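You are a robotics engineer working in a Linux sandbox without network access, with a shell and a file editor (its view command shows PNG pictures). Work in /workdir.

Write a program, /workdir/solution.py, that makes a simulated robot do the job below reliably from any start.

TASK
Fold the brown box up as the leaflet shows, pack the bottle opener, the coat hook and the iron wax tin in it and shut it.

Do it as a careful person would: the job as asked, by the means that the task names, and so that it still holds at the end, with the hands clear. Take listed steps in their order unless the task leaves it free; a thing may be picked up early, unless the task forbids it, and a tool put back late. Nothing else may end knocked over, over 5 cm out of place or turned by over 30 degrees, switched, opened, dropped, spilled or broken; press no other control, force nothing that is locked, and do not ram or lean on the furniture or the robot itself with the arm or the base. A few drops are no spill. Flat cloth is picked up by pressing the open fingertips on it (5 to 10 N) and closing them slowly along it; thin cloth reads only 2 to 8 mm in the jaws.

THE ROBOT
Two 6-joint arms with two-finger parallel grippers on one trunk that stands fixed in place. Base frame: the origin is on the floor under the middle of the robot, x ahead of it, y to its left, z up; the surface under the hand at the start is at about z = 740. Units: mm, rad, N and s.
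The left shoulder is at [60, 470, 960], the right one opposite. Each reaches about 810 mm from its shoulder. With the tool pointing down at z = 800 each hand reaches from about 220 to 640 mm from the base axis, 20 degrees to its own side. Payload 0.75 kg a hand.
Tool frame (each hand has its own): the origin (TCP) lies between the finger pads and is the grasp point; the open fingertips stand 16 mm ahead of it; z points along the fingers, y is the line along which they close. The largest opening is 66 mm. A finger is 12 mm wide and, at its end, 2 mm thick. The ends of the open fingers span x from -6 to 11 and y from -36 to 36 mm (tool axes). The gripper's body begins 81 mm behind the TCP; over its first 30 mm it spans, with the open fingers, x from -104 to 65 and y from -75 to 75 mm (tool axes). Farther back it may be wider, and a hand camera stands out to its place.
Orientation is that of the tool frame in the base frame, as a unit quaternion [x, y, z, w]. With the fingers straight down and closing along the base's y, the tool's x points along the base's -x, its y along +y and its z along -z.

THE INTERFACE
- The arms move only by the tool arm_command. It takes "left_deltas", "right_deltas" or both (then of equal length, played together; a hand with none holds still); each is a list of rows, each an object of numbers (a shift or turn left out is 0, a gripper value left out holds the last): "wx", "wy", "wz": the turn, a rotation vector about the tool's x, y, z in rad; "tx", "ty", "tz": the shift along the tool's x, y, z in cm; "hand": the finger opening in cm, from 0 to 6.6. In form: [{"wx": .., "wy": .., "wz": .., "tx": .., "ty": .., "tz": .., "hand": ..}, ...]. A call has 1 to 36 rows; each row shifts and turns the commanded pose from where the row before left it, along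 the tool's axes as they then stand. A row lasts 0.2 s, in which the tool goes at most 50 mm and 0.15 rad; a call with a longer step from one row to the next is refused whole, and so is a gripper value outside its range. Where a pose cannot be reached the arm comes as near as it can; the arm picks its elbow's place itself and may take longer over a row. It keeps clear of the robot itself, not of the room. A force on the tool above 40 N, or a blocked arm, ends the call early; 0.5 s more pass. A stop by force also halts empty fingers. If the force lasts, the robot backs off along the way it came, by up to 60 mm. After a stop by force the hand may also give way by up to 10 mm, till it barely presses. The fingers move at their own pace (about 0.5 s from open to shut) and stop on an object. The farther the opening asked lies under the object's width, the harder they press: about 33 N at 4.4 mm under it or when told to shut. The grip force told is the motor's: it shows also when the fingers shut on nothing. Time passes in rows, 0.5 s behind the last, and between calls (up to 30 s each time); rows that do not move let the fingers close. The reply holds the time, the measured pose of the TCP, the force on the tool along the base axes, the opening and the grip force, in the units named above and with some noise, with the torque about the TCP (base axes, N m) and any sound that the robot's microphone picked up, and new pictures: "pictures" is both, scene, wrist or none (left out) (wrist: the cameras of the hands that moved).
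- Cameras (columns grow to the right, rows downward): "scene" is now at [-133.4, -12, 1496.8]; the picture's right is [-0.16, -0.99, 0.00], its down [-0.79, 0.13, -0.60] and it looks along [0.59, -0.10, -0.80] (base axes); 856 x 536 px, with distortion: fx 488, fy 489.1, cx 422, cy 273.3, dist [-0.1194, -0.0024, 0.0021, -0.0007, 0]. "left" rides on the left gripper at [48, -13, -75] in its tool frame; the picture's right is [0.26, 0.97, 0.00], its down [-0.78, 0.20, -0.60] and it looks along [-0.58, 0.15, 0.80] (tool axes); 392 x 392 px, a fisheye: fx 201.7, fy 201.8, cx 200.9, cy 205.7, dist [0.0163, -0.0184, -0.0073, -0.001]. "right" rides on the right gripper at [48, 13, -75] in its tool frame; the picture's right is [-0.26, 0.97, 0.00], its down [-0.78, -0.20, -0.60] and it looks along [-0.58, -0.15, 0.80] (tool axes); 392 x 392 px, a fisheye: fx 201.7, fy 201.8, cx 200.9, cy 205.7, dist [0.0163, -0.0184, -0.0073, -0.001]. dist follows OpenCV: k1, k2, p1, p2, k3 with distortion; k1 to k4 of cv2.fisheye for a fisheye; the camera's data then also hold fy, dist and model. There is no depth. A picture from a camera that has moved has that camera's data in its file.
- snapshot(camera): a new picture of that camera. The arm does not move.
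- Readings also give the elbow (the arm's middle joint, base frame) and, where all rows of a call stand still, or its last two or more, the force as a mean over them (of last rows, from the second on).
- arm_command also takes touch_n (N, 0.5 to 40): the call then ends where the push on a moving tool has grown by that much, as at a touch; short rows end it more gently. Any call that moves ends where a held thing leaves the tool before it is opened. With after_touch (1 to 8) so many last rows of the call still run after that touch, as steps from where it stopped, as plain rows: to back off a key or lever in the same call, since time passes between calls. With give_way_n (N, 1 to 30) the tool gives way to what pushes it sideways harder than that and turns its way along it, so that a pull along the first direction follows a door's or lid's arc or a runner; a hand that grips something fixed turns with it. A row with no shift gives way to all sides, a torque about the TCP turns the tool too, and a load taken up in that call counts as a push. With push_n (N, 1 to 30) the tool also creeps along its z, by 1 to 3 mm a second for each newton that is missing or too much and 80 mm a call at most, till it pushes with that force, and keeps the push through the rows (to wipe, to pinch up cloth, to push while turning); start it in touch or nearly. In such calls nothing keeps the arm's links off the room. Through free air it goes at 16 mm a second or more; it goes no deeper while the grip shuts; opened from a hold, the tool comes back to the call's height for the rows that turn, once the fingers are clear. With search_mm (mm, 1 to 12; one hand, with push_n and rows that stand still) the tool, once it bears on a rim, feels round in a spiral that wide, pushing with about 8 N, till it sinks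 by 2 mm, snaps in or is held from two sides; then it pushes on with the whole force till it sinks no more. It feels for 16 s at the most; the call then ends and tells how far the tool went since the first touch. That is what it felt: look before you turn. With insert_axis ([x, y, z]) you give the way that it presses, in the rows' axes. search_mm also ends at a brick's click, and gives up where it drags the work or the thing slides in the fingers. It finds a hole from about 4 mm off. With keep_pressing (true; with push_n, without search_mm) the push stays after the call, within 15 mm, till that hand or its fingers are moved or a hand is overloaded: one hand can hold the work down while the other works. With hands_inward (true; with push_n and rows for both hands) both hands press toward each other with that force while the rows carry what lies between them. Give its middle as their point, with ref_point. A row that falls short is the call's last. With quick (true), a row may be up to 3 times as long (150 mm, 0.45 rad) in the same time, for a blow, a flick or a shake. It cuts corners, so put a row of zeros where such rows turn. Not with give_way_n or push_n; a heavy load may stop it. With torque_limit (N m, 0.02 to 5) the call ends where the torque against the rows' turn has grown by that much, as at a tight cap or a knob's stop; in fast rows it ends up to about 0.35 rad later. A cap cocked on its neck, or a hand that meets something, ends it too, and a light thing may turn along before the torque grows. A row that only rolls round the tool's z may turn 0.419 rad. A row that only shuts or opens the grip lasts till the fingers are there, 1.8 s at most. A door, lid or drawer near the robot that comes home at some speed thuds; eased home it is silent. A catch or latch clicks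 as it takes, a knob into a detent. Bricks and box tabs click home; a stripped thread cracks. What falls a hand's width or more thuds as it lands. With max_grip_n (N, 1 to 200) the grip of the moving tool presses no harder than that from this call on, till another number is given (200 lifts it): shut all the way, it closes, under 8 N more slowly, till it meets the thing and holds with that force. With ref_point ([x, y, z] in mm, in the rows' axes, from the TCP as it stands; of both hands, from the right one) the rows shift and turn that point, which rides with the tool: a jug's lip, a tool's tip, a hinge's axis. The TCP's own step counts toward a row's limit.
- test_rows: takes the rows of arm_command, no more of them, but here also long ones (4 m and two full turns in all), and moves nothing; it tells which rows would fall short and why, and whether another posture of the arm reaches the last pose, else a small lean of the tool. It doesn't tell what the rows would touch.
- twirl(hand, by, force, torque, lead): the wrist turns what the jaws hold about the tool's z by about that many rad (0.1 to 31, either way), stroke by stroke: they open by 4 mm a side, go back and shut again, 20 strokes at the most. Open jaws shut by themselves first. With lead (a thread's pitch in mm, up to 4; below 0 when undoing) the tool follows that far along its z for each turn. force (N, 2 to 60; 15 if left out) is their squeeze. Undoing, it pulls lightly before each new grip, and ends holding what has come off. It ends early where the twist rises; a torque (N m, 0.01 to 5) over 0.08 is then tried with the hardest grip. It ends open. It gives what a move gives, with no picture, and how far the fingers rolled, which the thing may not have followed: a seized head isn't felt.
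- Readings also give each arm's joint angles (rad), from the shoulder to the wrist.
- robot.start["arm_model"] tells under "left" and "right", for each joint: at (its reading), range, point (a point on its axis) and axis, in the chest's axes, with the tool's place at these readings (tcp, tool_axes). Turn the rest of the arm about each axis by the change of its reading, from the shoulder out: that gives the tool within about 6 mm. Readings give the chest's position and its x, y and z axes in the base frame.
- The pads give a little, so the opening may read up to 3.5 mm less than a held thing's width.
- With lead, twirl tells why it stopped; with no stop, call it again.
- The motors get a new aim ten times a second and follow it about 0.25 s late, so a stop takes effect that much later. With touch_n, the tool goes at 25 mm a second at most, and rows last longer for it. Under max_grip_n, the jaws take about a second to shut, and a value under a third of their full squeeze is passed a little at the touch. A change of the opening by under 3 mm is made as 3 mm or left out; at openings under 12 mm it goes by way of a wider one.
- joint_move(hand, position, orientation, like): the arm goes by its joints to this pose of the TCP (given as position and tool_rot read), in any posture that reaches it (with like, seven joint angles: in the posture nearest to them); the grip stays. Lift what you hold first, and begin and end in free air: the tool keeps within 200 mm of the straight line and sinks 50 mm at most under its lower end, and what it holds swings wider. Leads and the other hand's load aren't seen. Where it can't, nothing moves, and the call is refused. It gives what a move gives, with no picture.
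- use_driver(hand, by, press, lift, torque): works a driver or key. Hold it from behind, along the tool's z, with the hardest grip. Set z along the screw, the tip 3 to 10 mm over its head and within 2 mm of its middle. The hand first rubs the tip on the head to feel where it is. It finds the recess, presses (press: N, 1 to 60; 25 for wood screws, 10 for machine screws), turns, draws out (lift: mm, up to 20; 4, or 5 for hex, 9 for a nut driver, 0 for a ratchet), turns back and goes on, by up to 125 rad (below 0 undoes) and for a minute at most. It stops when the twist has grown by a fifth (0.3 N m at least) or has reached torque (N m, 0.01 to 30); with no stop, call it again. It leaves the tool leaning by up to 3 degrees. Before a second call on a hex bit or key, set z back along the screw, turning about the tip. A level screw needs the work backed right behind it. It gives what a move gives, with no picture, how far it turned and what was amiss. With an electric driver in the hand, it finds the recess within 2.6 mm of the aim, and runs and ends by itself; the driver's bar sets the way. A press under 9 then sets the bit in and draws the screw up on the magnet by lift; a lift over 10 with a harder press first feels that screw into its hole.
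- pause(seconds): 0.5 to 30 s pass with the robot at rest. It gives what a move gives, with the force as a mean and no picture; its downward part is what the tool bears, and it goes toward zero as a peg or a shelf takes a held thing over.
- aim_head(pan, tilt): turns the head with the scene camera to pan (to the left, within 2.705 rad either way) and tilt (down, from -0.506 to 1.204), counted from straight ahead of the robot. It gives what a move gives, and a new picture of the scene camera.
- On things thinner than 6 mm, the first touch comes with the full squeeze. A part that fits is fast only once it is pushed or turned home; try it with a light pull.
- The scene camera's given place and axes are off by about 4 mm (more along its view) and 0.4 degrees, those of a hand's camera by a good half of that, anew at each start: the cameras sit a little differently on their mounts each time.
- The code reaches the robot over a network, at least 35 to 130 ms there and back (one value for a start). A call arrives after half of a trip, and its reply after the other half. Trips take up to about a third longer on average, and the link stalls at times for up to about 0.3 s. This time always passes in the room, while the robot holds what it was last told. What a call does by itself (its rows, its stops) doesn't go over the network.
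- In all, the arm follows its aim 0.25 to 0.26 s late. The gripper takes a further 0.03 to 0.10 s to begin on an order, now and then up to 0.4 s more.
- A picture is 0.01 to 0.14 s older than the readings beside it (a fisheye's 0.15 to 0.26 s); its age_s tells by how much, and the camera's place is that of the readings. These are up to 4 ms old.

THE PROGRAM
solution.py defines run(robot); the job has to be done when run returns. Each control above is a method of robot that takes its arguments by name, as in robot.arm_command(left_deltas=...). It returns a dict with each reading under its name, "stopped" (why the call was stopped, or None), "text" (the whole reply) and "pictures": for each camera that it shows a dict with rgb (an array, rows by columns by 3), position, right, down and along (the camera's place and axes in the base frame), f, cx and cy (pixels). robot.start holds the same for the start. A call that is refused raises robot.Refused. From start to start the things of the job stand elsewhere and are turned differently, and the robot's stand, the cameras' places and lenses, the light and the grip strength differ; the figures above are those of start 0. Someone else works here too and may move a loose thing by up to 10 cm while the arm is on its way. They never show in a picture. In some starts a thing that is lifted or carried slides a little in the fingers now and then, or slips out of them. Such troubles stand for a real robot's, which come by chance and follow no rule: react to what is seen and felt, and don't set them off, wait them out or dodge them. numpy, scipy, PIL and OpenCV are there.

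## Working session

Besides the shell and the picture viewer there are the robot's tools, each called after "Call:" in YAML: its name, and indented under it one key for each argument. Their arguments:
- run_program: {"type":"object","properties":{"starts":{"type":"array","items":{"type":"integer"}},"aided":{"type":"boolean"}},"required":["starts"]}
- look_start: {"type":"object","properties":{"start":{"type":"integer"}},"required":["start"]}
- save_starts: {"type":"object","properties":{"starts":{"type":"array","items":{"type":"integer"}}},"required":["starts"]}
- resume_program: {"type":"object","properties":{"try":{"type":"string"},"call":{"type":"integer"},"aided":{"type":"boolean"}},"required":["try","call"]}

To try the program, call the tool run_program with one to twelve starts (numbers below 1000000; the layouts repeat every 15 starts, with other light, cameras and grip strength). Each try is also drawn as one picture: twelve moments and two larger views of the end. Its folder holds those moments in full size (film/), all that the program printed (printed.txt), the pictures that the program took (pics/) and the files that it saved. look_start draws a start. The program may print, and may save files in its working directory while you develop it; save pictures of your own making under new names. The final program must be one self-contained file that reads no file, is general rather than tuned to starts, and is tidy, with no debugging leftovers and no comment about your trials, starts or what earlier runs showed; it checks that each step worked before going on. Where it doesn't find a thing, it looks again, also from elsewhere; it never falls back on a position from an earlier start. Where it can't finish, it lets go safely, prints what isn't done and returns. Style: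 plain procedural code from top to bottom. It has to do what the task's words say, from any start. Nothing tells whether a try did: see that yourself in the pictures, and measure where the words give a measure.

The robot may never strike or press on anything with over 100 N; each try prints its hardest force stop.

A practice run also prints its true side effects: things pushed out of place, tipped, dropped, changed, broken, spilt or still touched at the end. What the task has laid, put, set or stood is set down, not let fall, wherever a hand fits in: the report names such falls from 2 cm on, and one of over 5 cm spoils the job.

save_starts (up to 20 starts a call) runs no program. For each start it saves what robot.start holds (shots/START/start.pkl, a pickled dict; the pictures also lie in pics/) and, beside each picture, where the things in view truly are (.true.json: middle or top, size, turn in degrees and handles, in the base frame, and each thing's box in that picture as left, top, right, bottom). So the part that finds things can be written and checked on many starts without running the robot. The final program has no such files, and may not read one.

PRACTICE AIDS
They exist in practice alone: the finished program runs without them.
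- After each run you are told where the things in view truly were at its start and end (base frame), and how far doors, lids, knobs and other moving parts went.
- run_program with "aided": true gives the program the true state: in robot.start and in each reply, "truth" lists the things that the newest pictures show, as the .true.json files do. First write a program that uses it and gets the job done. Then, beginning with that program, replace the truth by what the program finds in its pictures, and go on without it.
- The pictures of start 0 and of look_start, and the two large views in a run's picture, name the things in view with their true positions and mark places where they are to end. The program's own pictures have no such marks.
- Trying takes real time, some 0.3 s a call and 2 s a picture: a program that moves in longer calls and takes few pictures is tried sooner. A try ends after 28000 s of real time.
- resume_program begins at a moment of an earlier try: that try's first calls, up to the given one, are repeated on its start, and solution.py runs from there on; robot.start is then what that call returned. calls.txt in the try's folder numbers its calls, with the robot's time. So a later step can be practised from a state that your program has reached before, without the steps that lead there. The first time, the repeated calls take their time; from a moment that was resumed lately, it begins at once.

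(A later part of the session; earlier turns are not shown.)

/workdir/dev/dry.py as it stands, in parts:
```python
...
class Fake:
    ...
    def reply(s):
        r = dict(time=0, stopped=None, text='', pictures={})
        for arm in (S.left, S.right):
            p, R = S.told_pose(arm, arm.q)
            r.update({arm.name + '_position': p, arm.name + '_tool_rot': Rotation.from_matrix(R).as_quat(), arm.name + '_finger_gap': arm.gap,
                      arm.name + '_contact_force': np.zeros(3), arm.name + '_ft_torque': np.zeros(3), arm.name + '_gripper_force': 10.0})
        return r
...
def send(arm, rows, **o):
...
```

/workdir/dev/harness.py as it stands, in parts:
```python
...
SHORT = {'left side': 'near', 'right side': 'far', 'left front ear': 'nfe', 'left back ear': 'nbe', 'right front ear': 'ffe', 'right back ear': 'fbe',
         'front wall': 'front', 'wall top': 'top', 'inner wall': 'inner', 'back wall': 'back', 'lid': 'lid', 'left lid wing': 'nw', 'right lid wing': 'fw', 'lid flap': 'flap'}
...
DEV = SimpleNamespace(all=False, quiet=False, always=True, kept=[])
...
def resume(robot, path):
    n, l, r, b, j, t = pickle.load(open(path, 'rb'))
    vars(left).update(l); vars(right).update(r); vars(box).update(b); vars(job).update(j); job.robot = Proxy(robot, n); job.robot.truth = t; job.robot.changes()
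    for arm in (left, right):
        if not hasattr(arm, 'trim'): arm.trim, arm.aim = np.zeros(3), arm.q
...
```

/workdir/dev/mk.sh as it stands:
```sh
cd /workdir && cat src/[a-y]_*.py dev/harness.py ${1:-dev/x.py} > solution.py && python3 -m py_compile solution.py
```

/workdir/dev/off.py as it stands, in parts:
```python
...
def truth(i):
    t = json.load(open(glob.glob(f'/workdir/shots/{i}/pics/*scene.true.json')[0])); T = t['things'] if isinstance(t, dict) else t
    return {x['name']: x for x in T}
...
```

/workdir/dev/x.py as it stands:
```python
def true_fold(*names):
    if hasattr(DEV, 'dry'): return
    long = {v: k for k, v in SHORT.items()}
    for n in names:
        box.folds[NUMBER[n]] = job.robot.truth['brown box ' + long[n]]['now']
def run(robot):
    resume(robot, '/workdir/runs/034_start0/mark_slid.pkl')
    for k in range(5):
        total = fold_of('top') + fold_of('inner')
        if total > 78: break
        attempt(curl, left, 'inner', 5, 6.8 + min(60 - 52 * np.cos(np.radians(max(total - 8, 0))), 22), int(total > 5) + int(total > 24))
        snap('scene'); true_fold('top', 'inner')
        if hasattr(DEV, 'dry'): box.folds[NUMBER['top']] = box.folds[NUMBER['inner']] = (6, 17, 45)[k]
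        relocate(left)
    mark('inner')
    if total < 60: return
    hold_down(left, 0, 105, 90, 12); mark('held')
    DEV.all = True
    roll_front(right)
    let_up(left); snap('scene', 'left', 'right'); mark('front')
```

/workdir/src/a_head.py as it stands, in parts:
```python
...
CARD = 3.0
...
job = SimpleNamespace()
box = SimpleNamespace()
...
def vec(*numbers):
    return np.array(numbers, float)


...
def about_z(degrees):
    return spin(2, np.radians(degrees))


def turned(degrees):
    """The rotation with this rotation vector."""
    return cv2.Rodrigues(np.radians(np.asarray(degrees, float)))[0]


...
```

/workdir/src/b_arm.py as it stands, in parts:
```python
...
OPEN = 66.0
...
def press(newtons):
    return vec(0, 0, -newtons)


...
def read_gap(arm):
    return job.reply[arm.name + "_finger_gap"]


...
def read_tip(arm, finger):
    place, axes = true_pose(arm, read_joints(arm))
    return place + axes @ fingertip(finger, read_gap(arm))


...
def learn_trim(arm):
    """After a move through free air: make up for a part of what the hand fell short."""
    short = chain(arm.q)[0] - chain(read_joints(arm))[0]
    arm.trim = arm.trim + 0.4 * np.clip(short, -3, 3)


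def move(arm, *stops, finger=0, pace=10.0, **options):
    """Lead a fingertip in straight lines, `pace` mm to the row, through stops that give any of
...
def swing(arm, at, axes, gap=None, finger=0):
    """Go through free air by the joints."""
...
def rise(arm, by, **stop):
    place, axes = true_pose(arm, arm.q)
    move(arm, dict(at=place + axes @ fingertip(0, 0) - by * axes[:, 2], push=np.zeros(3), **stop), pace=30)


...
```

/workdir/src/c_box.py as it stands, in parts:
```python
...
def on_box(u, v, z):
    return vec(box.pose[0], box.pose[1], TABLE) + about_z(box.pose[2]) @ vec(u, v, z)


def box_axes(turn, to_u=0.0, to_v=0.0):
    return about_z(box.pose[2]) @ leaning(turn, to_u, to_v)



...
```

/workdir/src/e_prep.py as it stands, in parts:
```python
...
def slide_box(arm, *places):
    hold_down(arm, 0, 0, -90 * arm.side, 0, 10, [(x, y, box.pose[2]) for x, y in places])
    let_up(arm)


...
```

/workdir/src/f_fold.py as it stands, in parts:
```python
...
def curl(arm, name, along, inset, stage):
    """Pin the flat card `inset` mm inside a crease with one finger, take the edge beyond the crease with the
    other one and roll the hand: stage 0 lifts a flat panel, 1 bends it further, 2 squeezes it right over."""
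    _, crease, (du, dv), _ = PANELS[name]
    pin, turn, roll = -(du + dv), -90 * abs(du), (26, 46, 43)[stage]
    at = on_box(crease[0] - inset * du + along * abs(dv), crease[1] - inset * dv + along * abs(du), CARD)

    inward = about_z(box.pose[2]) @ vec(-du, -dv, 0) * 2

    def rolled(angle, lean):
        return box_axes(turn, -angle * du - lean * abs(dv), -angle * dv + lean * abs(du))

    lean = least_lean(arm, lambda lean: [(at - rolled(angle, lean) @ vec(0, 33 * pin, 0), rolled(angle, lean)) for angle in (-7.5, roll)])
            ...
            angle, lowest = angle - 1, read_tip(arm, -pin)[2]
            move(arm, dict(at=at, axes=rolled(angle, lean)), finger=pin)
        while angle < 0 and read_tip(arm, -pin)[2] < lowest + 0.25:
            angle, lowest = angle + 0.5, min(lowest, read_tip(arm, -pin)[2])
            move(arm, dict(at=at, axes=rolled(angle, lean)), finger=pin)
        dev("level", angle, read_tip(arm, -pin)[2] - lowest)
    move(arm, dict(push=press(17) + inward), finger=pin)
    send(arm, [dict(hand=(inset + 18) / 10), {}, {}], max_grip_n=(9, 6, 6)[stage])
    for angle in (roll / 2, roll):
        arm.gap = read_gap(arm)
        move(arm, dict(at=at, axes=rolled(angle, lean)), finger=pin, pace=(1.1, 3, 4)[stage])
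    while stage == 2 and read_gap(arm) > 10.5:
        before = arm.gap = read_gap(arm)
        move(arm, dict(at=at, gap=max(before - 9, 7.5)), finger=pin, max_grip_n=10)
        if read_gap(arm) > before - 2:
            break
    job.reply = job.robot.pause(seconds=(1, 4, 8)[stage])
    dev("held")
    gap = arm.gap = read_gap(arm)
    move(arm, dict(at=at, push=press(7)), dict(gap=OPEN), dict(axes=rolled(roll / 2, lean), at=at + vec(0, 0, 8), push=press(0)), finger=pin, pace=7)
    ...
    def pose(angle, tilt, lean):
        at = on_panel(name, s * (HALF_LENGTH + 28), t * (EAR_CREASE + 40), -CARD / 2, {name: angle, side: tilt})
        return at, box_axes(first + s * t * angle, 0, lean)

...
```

Call:
resume_program:
  try: "034_start0"
  call: 352
  aided: true

```text
start 0: the program ran to its end; ended at 757 s after 84 calls; force stops 0; side effects: none; picture: runs/035_start0/film.png
truly, at the start (base frame, mm): brown box middle [433.0, 10.0, 741.0], turned -1.0 degrees; bottle opener middle [263.0, -197.0, 748.0], turned 95.0 degrees; brown box inside top [433.0, 11.0, 743.0], turned -1.0 degrees; coat hook middle [492.0, -203.0, 749.0], turned 150.0 degrees; iron wax tin middle [345.0, -226.0, 749.0], turned 75.0 degrees; brown box left side middle [317.0, 11.0, 741.0], turned to 0.0 degrees (shut 90.0, open 0.0); brown box left front ear middle [316.0, -92.0, 741.0], turned to -0.0 degrees (shut 90.0, open 0.0); brown box left back ear middle [318.0, 111.0, 741.0], turned to 0.0 degrees (shut 90.0, open 0.0); brown box front wall middle [432.0, -92.0, 741.0], turned to -0.0 degrees (shut 90.0, open 0.0); brown box back wall middle [434.0, 111.0, 741.0], turned to -0.0 degrees (shut 90.0, open 0.0); brown box wall top middle [431.0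, -120.0, 741.0], turned to -0.0 degrees (shut 90.0, open 0.0); brown box inner wall middle [431.0, -147.0, 741.0], turned to -0.0 degrees (shut 90.0, open 0.0); brown box right side middle [549.0, 8.0, 741.0], turned to 0.0 degrees (shut 90.0, open 0.0); brown box left lid wing middle [329.0, 211.0, 741.0], turned to 0.0 degrees (shut 90.0, open 0.0); brown box right front ear middle [548.0, -94.0, 741.0], turned to -0.0 degrees (shut 90.0, open 0.0); brown box lid middle [435.0, 207.0, 741.0], turned to 0.0 degrees (shut 90.0, open 0.0)
truly, at the end (base frame, mm): brown box middle [411.0, 149.0, 742.0], turned -13.0 degrees; bottle opener middle [263.0, -197.0, 748.0], turned 95.0 degrees; brown box inside top [411.0, 150.0, 743.0], turned -13.0 degrees; coat hook middle [492.0, -203.0, 749.0], turned 150.0 degrees; iron wax tin middle [345.0, -226.0, 749.0], turned 75.0 degrees; brown box wall top middle [382.0, 23.0, 742.0], turned to 3.6 degrees (shut 90.0, open 0.0); brown box inner wall middle [375.0, -4.0, 743.0], turned to -1.1 degrees (shut 90.0, open 0.0); brown box front wall middle [388.0, 50.0, 742.0], turned to -0.0 degrees (shut 90.0, open 0.0); brown box right front ear middle [462.0, 59.0, 773.0], turned to 85.7 degrees (shut 90.0, open 0.0); brown box left front ear middle [327.0, 90.0, 772.0], turned to 84.1 degrees (shut 90.0, open 0.0); brown box right side middle [506.0, 126.0, 765.0], turned to 74.7 degrees (shut 90.0, open 0.0); brown box left side middle [317.0, 171.0, 766.0], turned to 77.5 degrees (shut 90.0, open 0.0); brown box right back ear middle [497.0, 205.0, 772.0], turned to 88.4 degrees (shut 90.0, open 0.0); brown box left back ear middle [360.0, 237.0, 771.0], turned to 87.7 degrees (shut 90.0, open 0.0); brown box back wall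 middle [434.0, 247.0, 741.0], turned to 0.0 degrees (shut 90.0, open 0.0); brown box lid middle [456.0, 341.0, 741.0], turned to 0.0 degrees (shut 90.0, open 0.0)
truly, parts that move: brown box left side turns from 90 (shut) to 0 (open) degrees: 0 at the start, 0 to 77.5 on the way, 77.5 at the end; brown box left front ear turns from 90 (shut) to 0 (open) degrees: -0 at the start, -0 to 84.4 on the way, 84.1 at the end; brown box left back ear turns from 90 (shut) to 0 (open) degrees: 0 at the start, 0 to 88 on the way, 87.7 at the end; brown box front wall turns from 90 (shut) to 0 (open) degrees: -0 at the start, -0.1 to 0.1 on the way, -0 at the end; brown box back wall turns from 90 (shut) to 0 (open) degrees: -0 at the start, -0.1 to 0.1 on the way, 0 at the end; brown box wall top turns from 90 (shut) to 0 (open) degrees: -0 at the start, -0 to 17.9 on the way, 3.6 at the end; brown box inner wall turns from 90 (shut) to 0 (open) degrees: -0 at the start, -1.1 to 14.4 on the way, -1.1 at the end; brown box right side turns from 90 (shut) to 0 (open) degrees: 0 at the start, 0 to 74.7 on the way, 74.7 at the end
 355l [5 -151 3] e[1 -0 1] F24 g66.1/2 box=384,126,0/1/0
#357 level -3.0 0.7264518573909982 
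 358l [6 -151 3] e[1 1 1] F10 g65.0/0 box=383,127,0/1/0
 360l [3 -147 11] e[-0 11 -2] F13 g42.3/0 box=384,129,0/0/0 top=0.9
 361l [2 -137 14] e[-2 6 -2] F8 g32.8/0 box=384,129,0/-1/0
 363l [3 -150 20] e[0 -0 1] F1 g66.1/0 box=386,129,1/0/0
#368 seen 294 [388.2 127.5  -0.1] 
#373 level -3.0 0.6542348774030415 
 374l [5 -151 3] e[0 1 1] F11 g65.5/0 box=385,130,1/0/0
 375l [5 -151 3] e[0 3 1] F12 g60.5/8 box=385,129,0/0/0
 376l [3 -147 11] e[-1 4 -0] F11 g58.8/8 box=388,133,0/-2/0 inner=8.2 top=8.5
 377l [1 -144 17] e[-0 13 -6] F12 g32.2/0 box=388,131,1/-2/0 inner=-0.2 top=0.5
 379l [3 -150 20] e[0 -1 -0] F1 g65.8/0 box=389,131,1/-2/0
#384 seen 312 [391.4 129.8  -1.8] 
 387l [5 -151 3] e[1 -0 0] F21 g66.1/0 box=389,131,0/-2/0
#389 level -3.0 0.8549077271760552 
 390l [5 -151 2] e[1 1 1] F9 g65.5/0 box=389,132,0/-2/0
 391l [5 -151 2] e[0 3 0] F13 g60.2/9 box=389,132,1/-2/0
 392l [4 -147 11] e[-1 4 -0] F11 g58.5/8 box=392,135,0/-4/0 inner=8.4 top=8.8
 393l [2 -144 17] e[0 13 -6] F14 g32.5/0 box=393,134,1/-5/0 inner=-0.4 top=0.6
#394 held box=393,134,0/-5/0
 395l [3 -150 19] e[-1 -1 -0] F1 g65.5/0 box=394,135,1/-5/0
#400 seen 327 [396.3 133.1  -4.4] 
 405l [5 -150 1] e[1 -4 1] F20 g65.5/0 box=394,134,1/-5/0
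 408l [5 -150 1] e[0 -4 1] F10 g65.2/0 box=394,134,0/-5/0
#409 level -4.0 0.3519203387061225 
 410l [5 -151 2] e[-1 -2 1] F9 g65.0/0 box=394,135,0/-5/0
 412l [4 -145 10] e[-3 2 -0] F10 g54.9/8 box=398,140,0/-8/0 inner=8.3 top=8.7
 413l [3 -142 16] e[-3 4 -0] F11 g51.8/6 box=402,143,0/-10/0 inner=14.3 top=14.5
#414 held box=402,144,0/-10/0
 415l [4 -150 19] e[0 -0 1] F2 g66.1/0 box=403,144,1/-10/0 inner=0.1 top=0.4
#420 seen 338 [405.  142.2  -9.2] 
 423l [5 -151 2] e[-1 0 -0] F22 g66.1/0 box=403,144,0/-10/0
 424l [5 -151 1] e[-1 -0 1] F22 g64.7/0 box=402,143,1/-10/0
 425l [5 -151 2] e[-1 -1 1] F12 g66.1/0 box=402,143,0/-10/0
#425 level -3.0 0.429027266180924 
 427l [5 -151 2] e[-1 2 0] F10 g60.2/9 box=403,142,0/-10/0
 428l [5 -147 10] e[-1 2 -1] F11 g58.8/10 box=407,145,0/-11/0 inner=8.8 top=9.4
 429l [4 -144 16] e[-2 4 -1] F10 g56.6/6 box=411,148,0/-13/0 inner=14.4 top=17.9
 431l [4 -150 19] e[-1 -1 1] F2 g66.1/0 box=411,149,1/-13/0 inner=-1.1 top=3.6
#436 seen 339 [412.9 146.9 -12.9] 
MARK inner call=436 box=411,149,1/-13/0 inner=-1.1 nbe=87.7 nfe=84.1 near=77.5 fbe=88.4 ffe=85.7 far=74.7 top=3.6
```

```bash
cd /workdir && python3 - <<'EOF'
p='src/f_fold.py'; s=open(p).read()
s=s.replace("        return box_axes(turn, -angle * du - lean * abs(dv), -angle * dv + lean * abs(du))","        return turned(about_z(box.pose[2]) @ vec(dv, -du, 0) * angle) @ box_axes(turn, -lean * abs(dv), lean * abs(du))")
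s=s.replace("(26, 46, 43)[stage]","(44, 46, 43)[stage]")
s=s.replace('''    for angle in (roll / 2, roll):
        arm.gap = read_gap(arm)
        move(arm, dict(at=at, axes=rolled(angle, lean)), finger=pin, pace=(1.1, 3, 4)[stage])
''','''    for angle in (10, 20, 30, roll) if stage == 0 else (roll / 2, roll):
        arm.gap = read_gap(arm)
        move(arm, dict(at=at, axes=rolled(angle, lean)), finger=pin, pace=(2.5, 3, 4)[stage])
''')
open(p,'w').write(s)
EOF
sh dev/mk.sh && python3 dev/dry.py
```

```text
left curl:692 eye~near front ear=9 rail~table=19
left curl:692 eye~near front ear=8 rail~table=18
left curl:698 eye~near front ear=10 rail~table=20
dry ok 65 calls
```

Call:
resume_program:
  try: "034_start0"
  call: 352
  aided: true

```text
start 0: the program ran to its end; ended at 760 s after 96 calls; force stops 0; side effects: none; picture: runs/036_start0/film.png
truly, at the start (base frame, mm): brown box middle [433.0, 10.0, 741.0], turned -1.0 degrees; bottle opener middle [263.0, -197.0, 748.0], turned 95.0 degrees; brown box inside top [433.0, 11.0, 743.0], turned -1.0 degrees; coat hook middle [492.0, -203.0, 749.0], turned 150.0 degrees; iron wax tin middle [345.0, -226.0, 749.0], turned 75.0 degrees; brown box left side middle [317.0, 11.0, 741.0], turned to 0.0 degrees (shut 90.0, open 0.0); brown box left front ear middle [316.0, -92.0, 741.0], turned to -0.0 degrees (shut 90.0, open 0.0); brown box left back ear middle [318.0, 111.0, 741.0], turned to 0.0 degrees (shut 90.0, open 0.0); brown box front wall middle [432.0, -92.0, 741.0], turned to -0.0 degrees (shut 90.0, open 0.0); brown box back wall middle [434.0, 111.0, 741.0], turned to -0.0 degrees (shut 90.0, open 0.0); brown box wall top middle [431.0, -120.0, 741.0], turned to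 -0.0 degrees (shut 90.0, open 0.0); brown box inner wall middle [431.0, -147.0, 741.0], turned to -0.0 degrees (shut 90.0, open 0.0); brown box right side middle [549.0, 8.0, 741.0], turned to 0.0 degrees (shut 90.0, open 0.0); brown box left lid wing middle [329.0, 211.0, 741.0], turned to 0.0 degrees (shut 90.0, open 0.0); brown box right front ear middle [548.0, -94.0, 741.0], turned to -0.0 degrees (shut 90.0, open 0.0); brown box lid middle [435.0, 207.0, 741.0], turned to 0.0 degrees (shut 90.0, open 0.0)
truly, at the end (base frame, mm): brown box middle [383.0, 133.0, 742.0], turned -2.0 degrees; bottle opener middle [263.0, -197.0, 748.0], turned 95.0 degrees; brown box inside top [383.0, 134.0, 743.0], turned -2.0 degrees; coat hook middle [492.0, -203.0, 749.0], turned 150.0 degrees; iron wax tin middle [345.0, -226.0, 749.0], turned 75.0 degrees; brown box left front ear middle [311.0, 59.0, 772.0], turned to 83.1 degrees (shut 90.0, open 0.0); brown box front wall middle [379.0, 31.0, 742.0], turned to -0.0 degrees (shut 90.0, open 0.0); brown box wall top middle [378.0, 3.0, 742.0], turned to 0.8 degrees (shut 90.0, open 0.0); brown box right front ear middle [449.0, 55.0, 773.0], turned to 85.8 degrees (shut 90.0, open 0.0); brown box inner wall middle [377.0, -24.0, 742.0], turned to 0.0 degrees (shut 90.0, open 0.0); brown box left side middle [286.0, 136.0, 766.0], turned to 77.4 degrees (shut 90.0, open 0.0); brown box right side middle [481.0, 129.0, 765.0], turned to 74.7 degrees (shut 90.0, open 0.0); brown box left back ear middle [315.0, 209.0, 771.0], turned to 87.7 degrees (shut 90.0, open 0.0); brown box right back ear middle [457.0, 204.0, 772.0], turned to 88.5 degrees (shut 90.0, open 0.0); brown box back wall middle [386.0, 234.0, 742.0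], turned to 0.0 degrees (shut 90.0, open 0.0); brown box lid middle [390.0, 330.0, 741.0], turned to 0.0 degrees (shut 90.0, open 0.0)
truly, parts that move: brown box left side turns from 90 (shut) to 0 (open) degrees: 0 at the start, 0 to 77.5 on the way, 77.4 at the end; brown box left front ear turns from 90 (shut) to 0 (open) degrees: -0 at the start, -0 to 84.3 on the way, 83.1 at the end; brown box left back ear turns from 90 (shut) to 0 (open) degrees: 0 at the start, 0 to 87.9 on the way, 87.7 at the end; brown box front wall turns from 90 (shut) to 0 (open) degrees: -0 at the start, -0.1 to -0 on the way, -0 at the end; brown box back wall turns from 90 (shut) to 0 (open) degrees: -0 at the start, -0 to -0 on the way, 0 at the end; brown box wall top turns from 90 (shut) to 0 (open) degrees: -0 at the start, -0 to 7.3 on the way, 0.8 at the end; brown box inner wall turns from 90 (shut) to 0 (open) degrees: -0 at the start, -0.3 to 7.1 on the way, 0 at the end; brown box right side turns from 90 (shut) to 0 (open) degrees: 0 at the start, 0 to 74.7 on the way, 74.7 at the end
/0
 362l [5 -142 14] e[-3 10 -3] F11 g34.2/0 box=382,129,0/1/0
 363l [5 -132 13] e[-4 3 0] F11 g33.0/0 box=382,130,0/0/0
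 364l [5 -129 16] e[-3 2 -0] F28 g32.5/0 box=382,129,0/1/0
 366l [5 -148 25] e[-1 -1 1] F2 g65.8/0 box=383,128,1/0/0 nfe=83.5
#371 seen 323 [385.1 126.9   0.8] 
 377l [5 -150 1] e[0 -3 2] F22 g64.4/0 box=382,127,1/0/0
 379l [5 -150 2] e[-0 -3 2] F12 g65.8/0 box=382,127,0/0/0
#379 level -4.5 0.40419068908943245 
 380l [5 -150 2] e[-0 -2 2] F11 g65.0/0 box=382,127,1/0/0
 381l [5 -150 2] e[-1 0 1] F12 g59.1/8 box=382,127,0/0/0
 382l [5 -147 10] e[-3 3 -0] F12 g53.2/0 box=381,130,0/0/0
 383l [5 -143 14] e[-3 8 -4] F12 g33.6/0 box=381,129,0/0/0
 384l [5 -132 13] e[-4 1 0] F11 g32.8/0 box=381,130,0/0/0
 387l [5 -148 25] e[-1 1 0] F1 g65.8/0 box=382,130,1/0/0
#392 seen 323 [384.3 128.9   0.3] 
 395l [5 -151 3] e[0 -1 0] F22 g66.1/1 box=382,130,0/0/0
 397l [5 -150 2] e[0 -2 1] F22 g64.7/0 box=381,129,0/0/0
#398 level -4.0 0.7733602450255148 
 401l [5 -147 10] e[-2 1 0] F9 g59.1/6 box=381,132,0/-1/0 inner=6.6 top=7.0
 402l [5 -145 14] e[-2 11 -4] F15 g35.3/0 box=381,131,0/-1/0 inner=-0.3 top=0.4
 406l [5 -148 25] e[-0 0 0] F2 g66.1/0 box=382,131,1/-1/0
#411 seen 339 [384.1 129.7  -0.3] 
 414l [5 -151 3] e[1 -2 1] F22 g66.1/0 box=382,130,1/-1/0
 415l [5 -151 2] e[1 -2 1] F21 g66.1/0 box=382,130,0/-1/0
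 416l [5 -150 2] e[1 -2 1] F22 g65.0/0 box=381,129,0/-1/0
#417 level -4.0 0.26119901062133977 
 418l [5 -151 2] e[1 -2 1] F9 g65.5/0 box=381,130,0/-1/0
 419l [5 -151 2] e[1 0 1] F11 g59.6/7 box=381,129,0/-1/0
 420l [5 -147 9] e[-2 1 0] F10 g58.8/9 box=380,132,0/-1/0 inner=6.8 top=6.9
 421l [5 -145 14] e[-2 11 -4] F11 g34.2/0 box=381,132,1/-2/0 inner=-0.3 top=0.5
 422l [5 -132 13] e[-3 2 0] F10 g33.3/0 box=381,133,1/-2/0
 423l [5 -130 16] e[-2 1 0] F28 g32.8/0 box=382,133,1/-2/0
#424 held box=382,133,0/-2/0
 425l [5 -148 25] e[-1 -1 -1] F2 g66.1/0 box=382,132,1/-2/0
#430 seen 338 [384.3 130.4  -1.2] 
#435 level -3.0 0.6436708108597031 
 436l [5 -151 2] e[1 -0 1] F9 g65.5/0 box=381,132,1/-2/0
 437l [5 -151 2] e[1 3 0] F12 g59.6/6 box=381,132,0/-1/0
 438l [5 -147 9] e[-0 1 -0] F10 g58.8/9 box=381,134,0/-2/0 inner=7.1 top=7.3
 439l [5 -145 14] e[-1 11 -4] F12 g35.0/0 box=382,133,0/-2/0 inner=0.0 top=0.6
 440l [5 -133 13] e[-2 2 -0] F10 g32.2/0 box=382,134,0/-2/0
 443l [5 -148 24] e[1 -2 0] F2 g65.8/0 box=383,133,1/-2/0
#448 seen 335 [384.9 131.4  -1.8] 
MARK inner call=448 box=383,133,1/-2/0 nbe=87.7 nfe=83.1 near=77.4 fbe=88.5 ffe=85.8 far=74.7 top=0.8
```

```bash
cd /workdir && cat > dev/x.py <<'EOF'
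def T(n):
    long = {v: k for k, v in SHORT.items()}
    return job.robot.truth['brown box ' + long[n]]['now']
def true_box():
    if hasattr(DEV, 'dry'): return
    t = job.robot.truth['brown box']; box.pose = vec(t['centre'][0] + 2.2, t['centre'][1] - 1.7, t['yaw'] + 0.4)
def run(robot):
    resume(robot, '/workdir/runs/034_start0/mark_slid.pkl')
    arm, pin = left, 1; DEV.quiet = True
    edge = lambda: 6.8 * np.sin(np.radians(T('top'))) + 45.3 * np.sin(np.radians(T('top') + T('inner')))
    for S, N, pace, lean, extra, bias in ((9, 17, 2.5, 14, 0, 2), (9, 17, 0.6, 14, 0, 2), (16, 24, 2.5, 14, 0, 2), (5, 17, 2.5, 14, 0, 2), (9, 17, 2.5, 14, -0.8, 2), (9, 17, 2.5, 14, 0, 0),
                                   (0, 0, 0, 0, 0, 0), (9, 17, 2.5, 0, 0, 2), (9, 17, 0.6, 0, 0, 2), (16, 24, 2.5, 0, 0, 2), (9, 17, 2.5, 0, -0.8, 2)):
        true_box()
        if S == 0:
            rise(arm, 90); slide_box(left, (370, 190)); continue
        at = on_box(5, -118.7, CARD + 5.5 * np.sin(np.radians(lean)))
        rolled = lambda angle: turned(about_z(box.pose[2]) @ vec(-1, 0, 0) * angle) @ box_axes(0, -lean, 0)
        swing(arm, at + vec(0, 0, 20 if read_tip(arm, 0)[2] < 790 else 80), rolled(5), OPEN, pin)
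        move(arm, dict(at=at + vec(0, 0, 8), axes=rolled(-2.5)), finger=pin, pace=20); learn_trim(arm)
        move(arm, dict(at=at), dict(push=press(N)), finger=pin, pace=4)
        angle, lowest = -2.5, np.inf
        while angle > -7 and read_tip(arm, -pin)[2] < lowest - 0.45:
            angle, lowest = angle - 1, read_tip(arm, -pin)[2]
            move(arm, dict(at=at, axes=rolled(angle)), finger=pin)
        while angle < 0 and read_tip(arm, -pin)[2] < lowest + 0.25:
            angle, lowest = angle + 0.5, min(lowest, read_tip(arm, -pin)[2])
            move(arm, dict(at=at, axes=rolled(angle)), finger=pin)
        move(arm, dict(at=at, axes=rolled(angle + extra), push=press(N) + about_z(box.pose[2]) @ vec(0, bias, 0)), finger=pin)
        send(arm, [dict(hand=3.2), {}, {}], max_grip_n=S)
        O = lambda: read_tip(arm, -pin)[2] - lowest
        out = f'S{S} N{N} pace{pace} lean{lean} ex{extra} b{bias}: O{O():.1f} g{read_gap(arm):.1f}/{job.reply["left_gripper_force"]:.0f}'
        for to in (3, 10):
            arm.gap = read_gap(arm)
            move(arm, dict(at=at, axes=rolled(to)), finger=pin, pace=pace)
            out += f' | O{O():.1f} d{O() - edge():.1f} g{read_gap(arm):.1f}/{job.reply["left_gripper_force"]:.0f}'
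        job.reply = job.robot.pause(seconds=3); send(arm, [{}])
        out += f' | wait O{O():.1f} d{O() - edge():.1f}'
        print(out)
        arm.gap = read_gap(arm)
        move(arm, dict(at=at, push=press(7), axes=rolled(5)), dict(gap=OPEN), dict(at=at + vec(0, 0, 12), push=press(0)), finger=pin, pace=7)
    rise(arm, 90)
EOF
sh dev/mk.sh && python3 dev/dry.py | tail -1
```

```text
dry ok 159 calls
```

Call:
resume_program:
  try: "034_start0"
  call: 352
  aided: true

```text
start 0: the program ran to its end; ended at 862 s after 137 calls; force stops 0; side effects: none; picture: runs/037_start0/film.png
truly, at the start (base frame, mm): brown box middle [433.0, 10.0, 741.0], turned -1.0 degrees; bottle opener middle [263.0, -197.0, 748.0], turned 95.0 degrees; brown box inside top [433.0, 11.0, 743.0], turned -1.0 degrees; coat hook middle [492.0, -203.0, 749.0], turned 150.0 degrees; iron wax tin middle [345.0, -226.0, 749.0], turned 75.0 degrees; brown box left side middle [317.0, 11.0, 741.0], turned to 0.0 degrees (shut 90.0, open 0.0); brown box left front ear middle [316.0, -92.0, 741.0], turned to -0.0 degrees (shut 90.0, open 0.0); brown box left back ear middle [318.0, 111.0, 741.0], turned to 0.0 degrees (shut 90.0, open 0.0); brown box front wall middle [432.0, -92.0, 741.0], turned to -0.0 degrees (shut 90.0, open 0.0); brown box back wall middle [434.0, 111.0, 741.0], turned to -0.0 degrees (shut 90.0, open 0.0); brown box wall top middle [431.0, -120.0, 741.0], turned to -0.0 degrees (shut 90.0, open 0.0); brown box inner wall middle [431.0, -147.0, 741.0], turned to -0.0 degrees (shut 90.0, open 0.0); brown box right side middle [549.0, 8.0, 741.0], turned to 0.0 degrees (shut 90.0, open 0.0); brown box left lid wing middle [329.0,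 211.0, 741.0], turned to 0.0 degrees (shut 90.0, open 0.0); brown box right front ear middle [548.0, -94.0, 741.0], turned to -0.0 degrees (shut 90.0, open 0.0); brown box lid middle [435.0, 207.0, 741.0], turned to 0.0 degrees (shut 90.0, open 0.0)
truly, at the end (base frame, mm): brown box middle [374.0, 223.0, 742.0], turned -5.0 degrees; bottle opener middle [263.0, -197.0, 748.0], turned 95.0 degrees; brown box inside top [374.0, 224.0, 743.0], turned -5.0 degrees; coat hook middle [492.0, -203.0, 749.0], turned 150.0 degrees; iron wax tin middle [345.0, -226.0, 749.0], turned 75.0 degrees; brown box inner wall middle [360.0, 67.0, 742.0], turned to 0.5 degrees (shut 90.0, open 0.0); brown box wall top middle [363.0, 94.0, 742.0], turned to 1.0 degrees (shut 90.0, open 0.0); brown box front wall middle [365.0, 122.0, 742.0], turned to -0.1 degrees (shut 90.0, open 0.0); brown box right front ear middle [437.0, 141.0, 773.0], turned to 85.3 degrees (shut 90.0, open 0.0); brown box left front ear middle [299.0, 153.0, 772.0], turned to 83.8 degrees (shut 90.0, open 0.0); brown box right side middle [472.0, 214.0, 765.0], turned to 74.7 degrees (shut 90.0, open 0.0); brown box left side middle [277.0, 231.0, 766.0], turned to 77.4 degrees (shut 90.0, open 0.0); brown box right back ear middle [452.0, 290.0, 772.0], turned to 88.1 degrees (shut 90.0, open 0.0); brown box left back ear middle [311.0, 303.0, 771.0], turned to 87.4 degrees (shut 90.0, open 0.0); brown box back wall middle [383.0, 324.0, 742.0], turned to 0.0 degrees (shut 90.0, open 0.0); leaflet middle [718.0, 166.0, 873.0], turned -93.0 degrees
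truly, parts that move: brown box left side turns from 90 (shut) to 0 (open) degrees: 0 at the start, 0 to 77.5 on the way, 77.4 at the end; brown box left front ear turns from 90 (shut) to 0 (open) degrees: -0 at the start, -0 to 84.3 on the way, 83.8 at the end; brown box left back ear turns from 90 (shut) to 0 (open) degrees: 0 at the start, 0 to 87.9 on the way, 87.4 at the end; brown box front wall turns from 90 (shut) to 0 (open) degrees: -0 at the start, -0.2 to -0 on the way, -0.1 at the end; brown box back wall turns from 90 (shut) to 0 (open) degrees: -0 at the start, -0 to -0 on the way, 0 at the end; brown box wall top turns from 90 (shut) to 0 (open) degrees: -0 at the start, -0 to 8.1 on the way, 1 at the end; brown box inner wall turns from 90 (shut) to 0 (open) degrees: -0 at the start, -0 to 9.3 on the way, 0.5 at the end; brown box right side turns from 90 (shut) to 0 (open) degrees: 0 at the start, 0 to 74.7 on the way, 74.7 at the end
S9 N17 pace2.5 lean14 ex0 b2: O0.7 g58.8/8 | O6.6 d0.6 g58.5/7 | O13.1 d1.0 g58.0/6 | wait O13.2 d1.1
S9 N17 pace0.6 lean14 ex0 b2: O-0.0 g57.7/8 | O6.5 d-1.4 g57.1/6 | O7.7 d6.4 g34.2/2 | wait O7.3 d6.0
S16 N24 pace2.5 lean14 ex0 b2: O0.3 g59.9/15 | O7.7 d-0.7 g59.4/14 | O12.8 d-0.5 g52.9/10 | wait O7.7 d7.2
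S5 N17 pace2.5 lean14 ex0 b2: O0.3 g59.6/7 | O6.9 d0.9 g59.1/5 | O13.1 d1.0 g58.8/4 | wait O13.2 d1.0
S9 N17 pace2.5 lean14 ex-0.8 b2: O0.2 g55.7/8 | O6.4 d-1.4 g55.2/6 | O12.2 d-0.9 g54.9/6 | wait O12.3 d0.3
S9 N17 pace2.5 lean14 ex0 b0: O0.8 g58.2/8 | O6.4 d0.6 g57.7/7 | O12.7 d0.7 g57.4/6 | wait O12.9 d0.8
S9 N17 pace2.5 lean0 ex0 b2: O-0.0 g57.7/6 | O5.5 d-1.2 g57.1/9 | O11.9 d-1.1 g56.8/8 | wait O12.0 d-1.1
S9 N17 pace0.6 lean0 ex0 b2: O-0.1 g56.8/6 | O5.9 d-0.7 g56.6/10 | O12.0 d-0.8 g56.3/9 | wait O12.0 d-0.7
S16 N24 pace2.5 lean0 ex0 b2: O0.7 g52.9/16 | O5.6 d-1.3 g52.6/15 | O11.0 d-1.2 g50.1/16 | wait O11.1 d-1.1
S9 N17 pace2.5 lean0 ex-0.8 b2: O-0.1 g53.8/8 | O5.3 d-0.7 g52.9/9 | O10.8 d-0.7 g52.4/8 | wait O11.1 d-0.7
```

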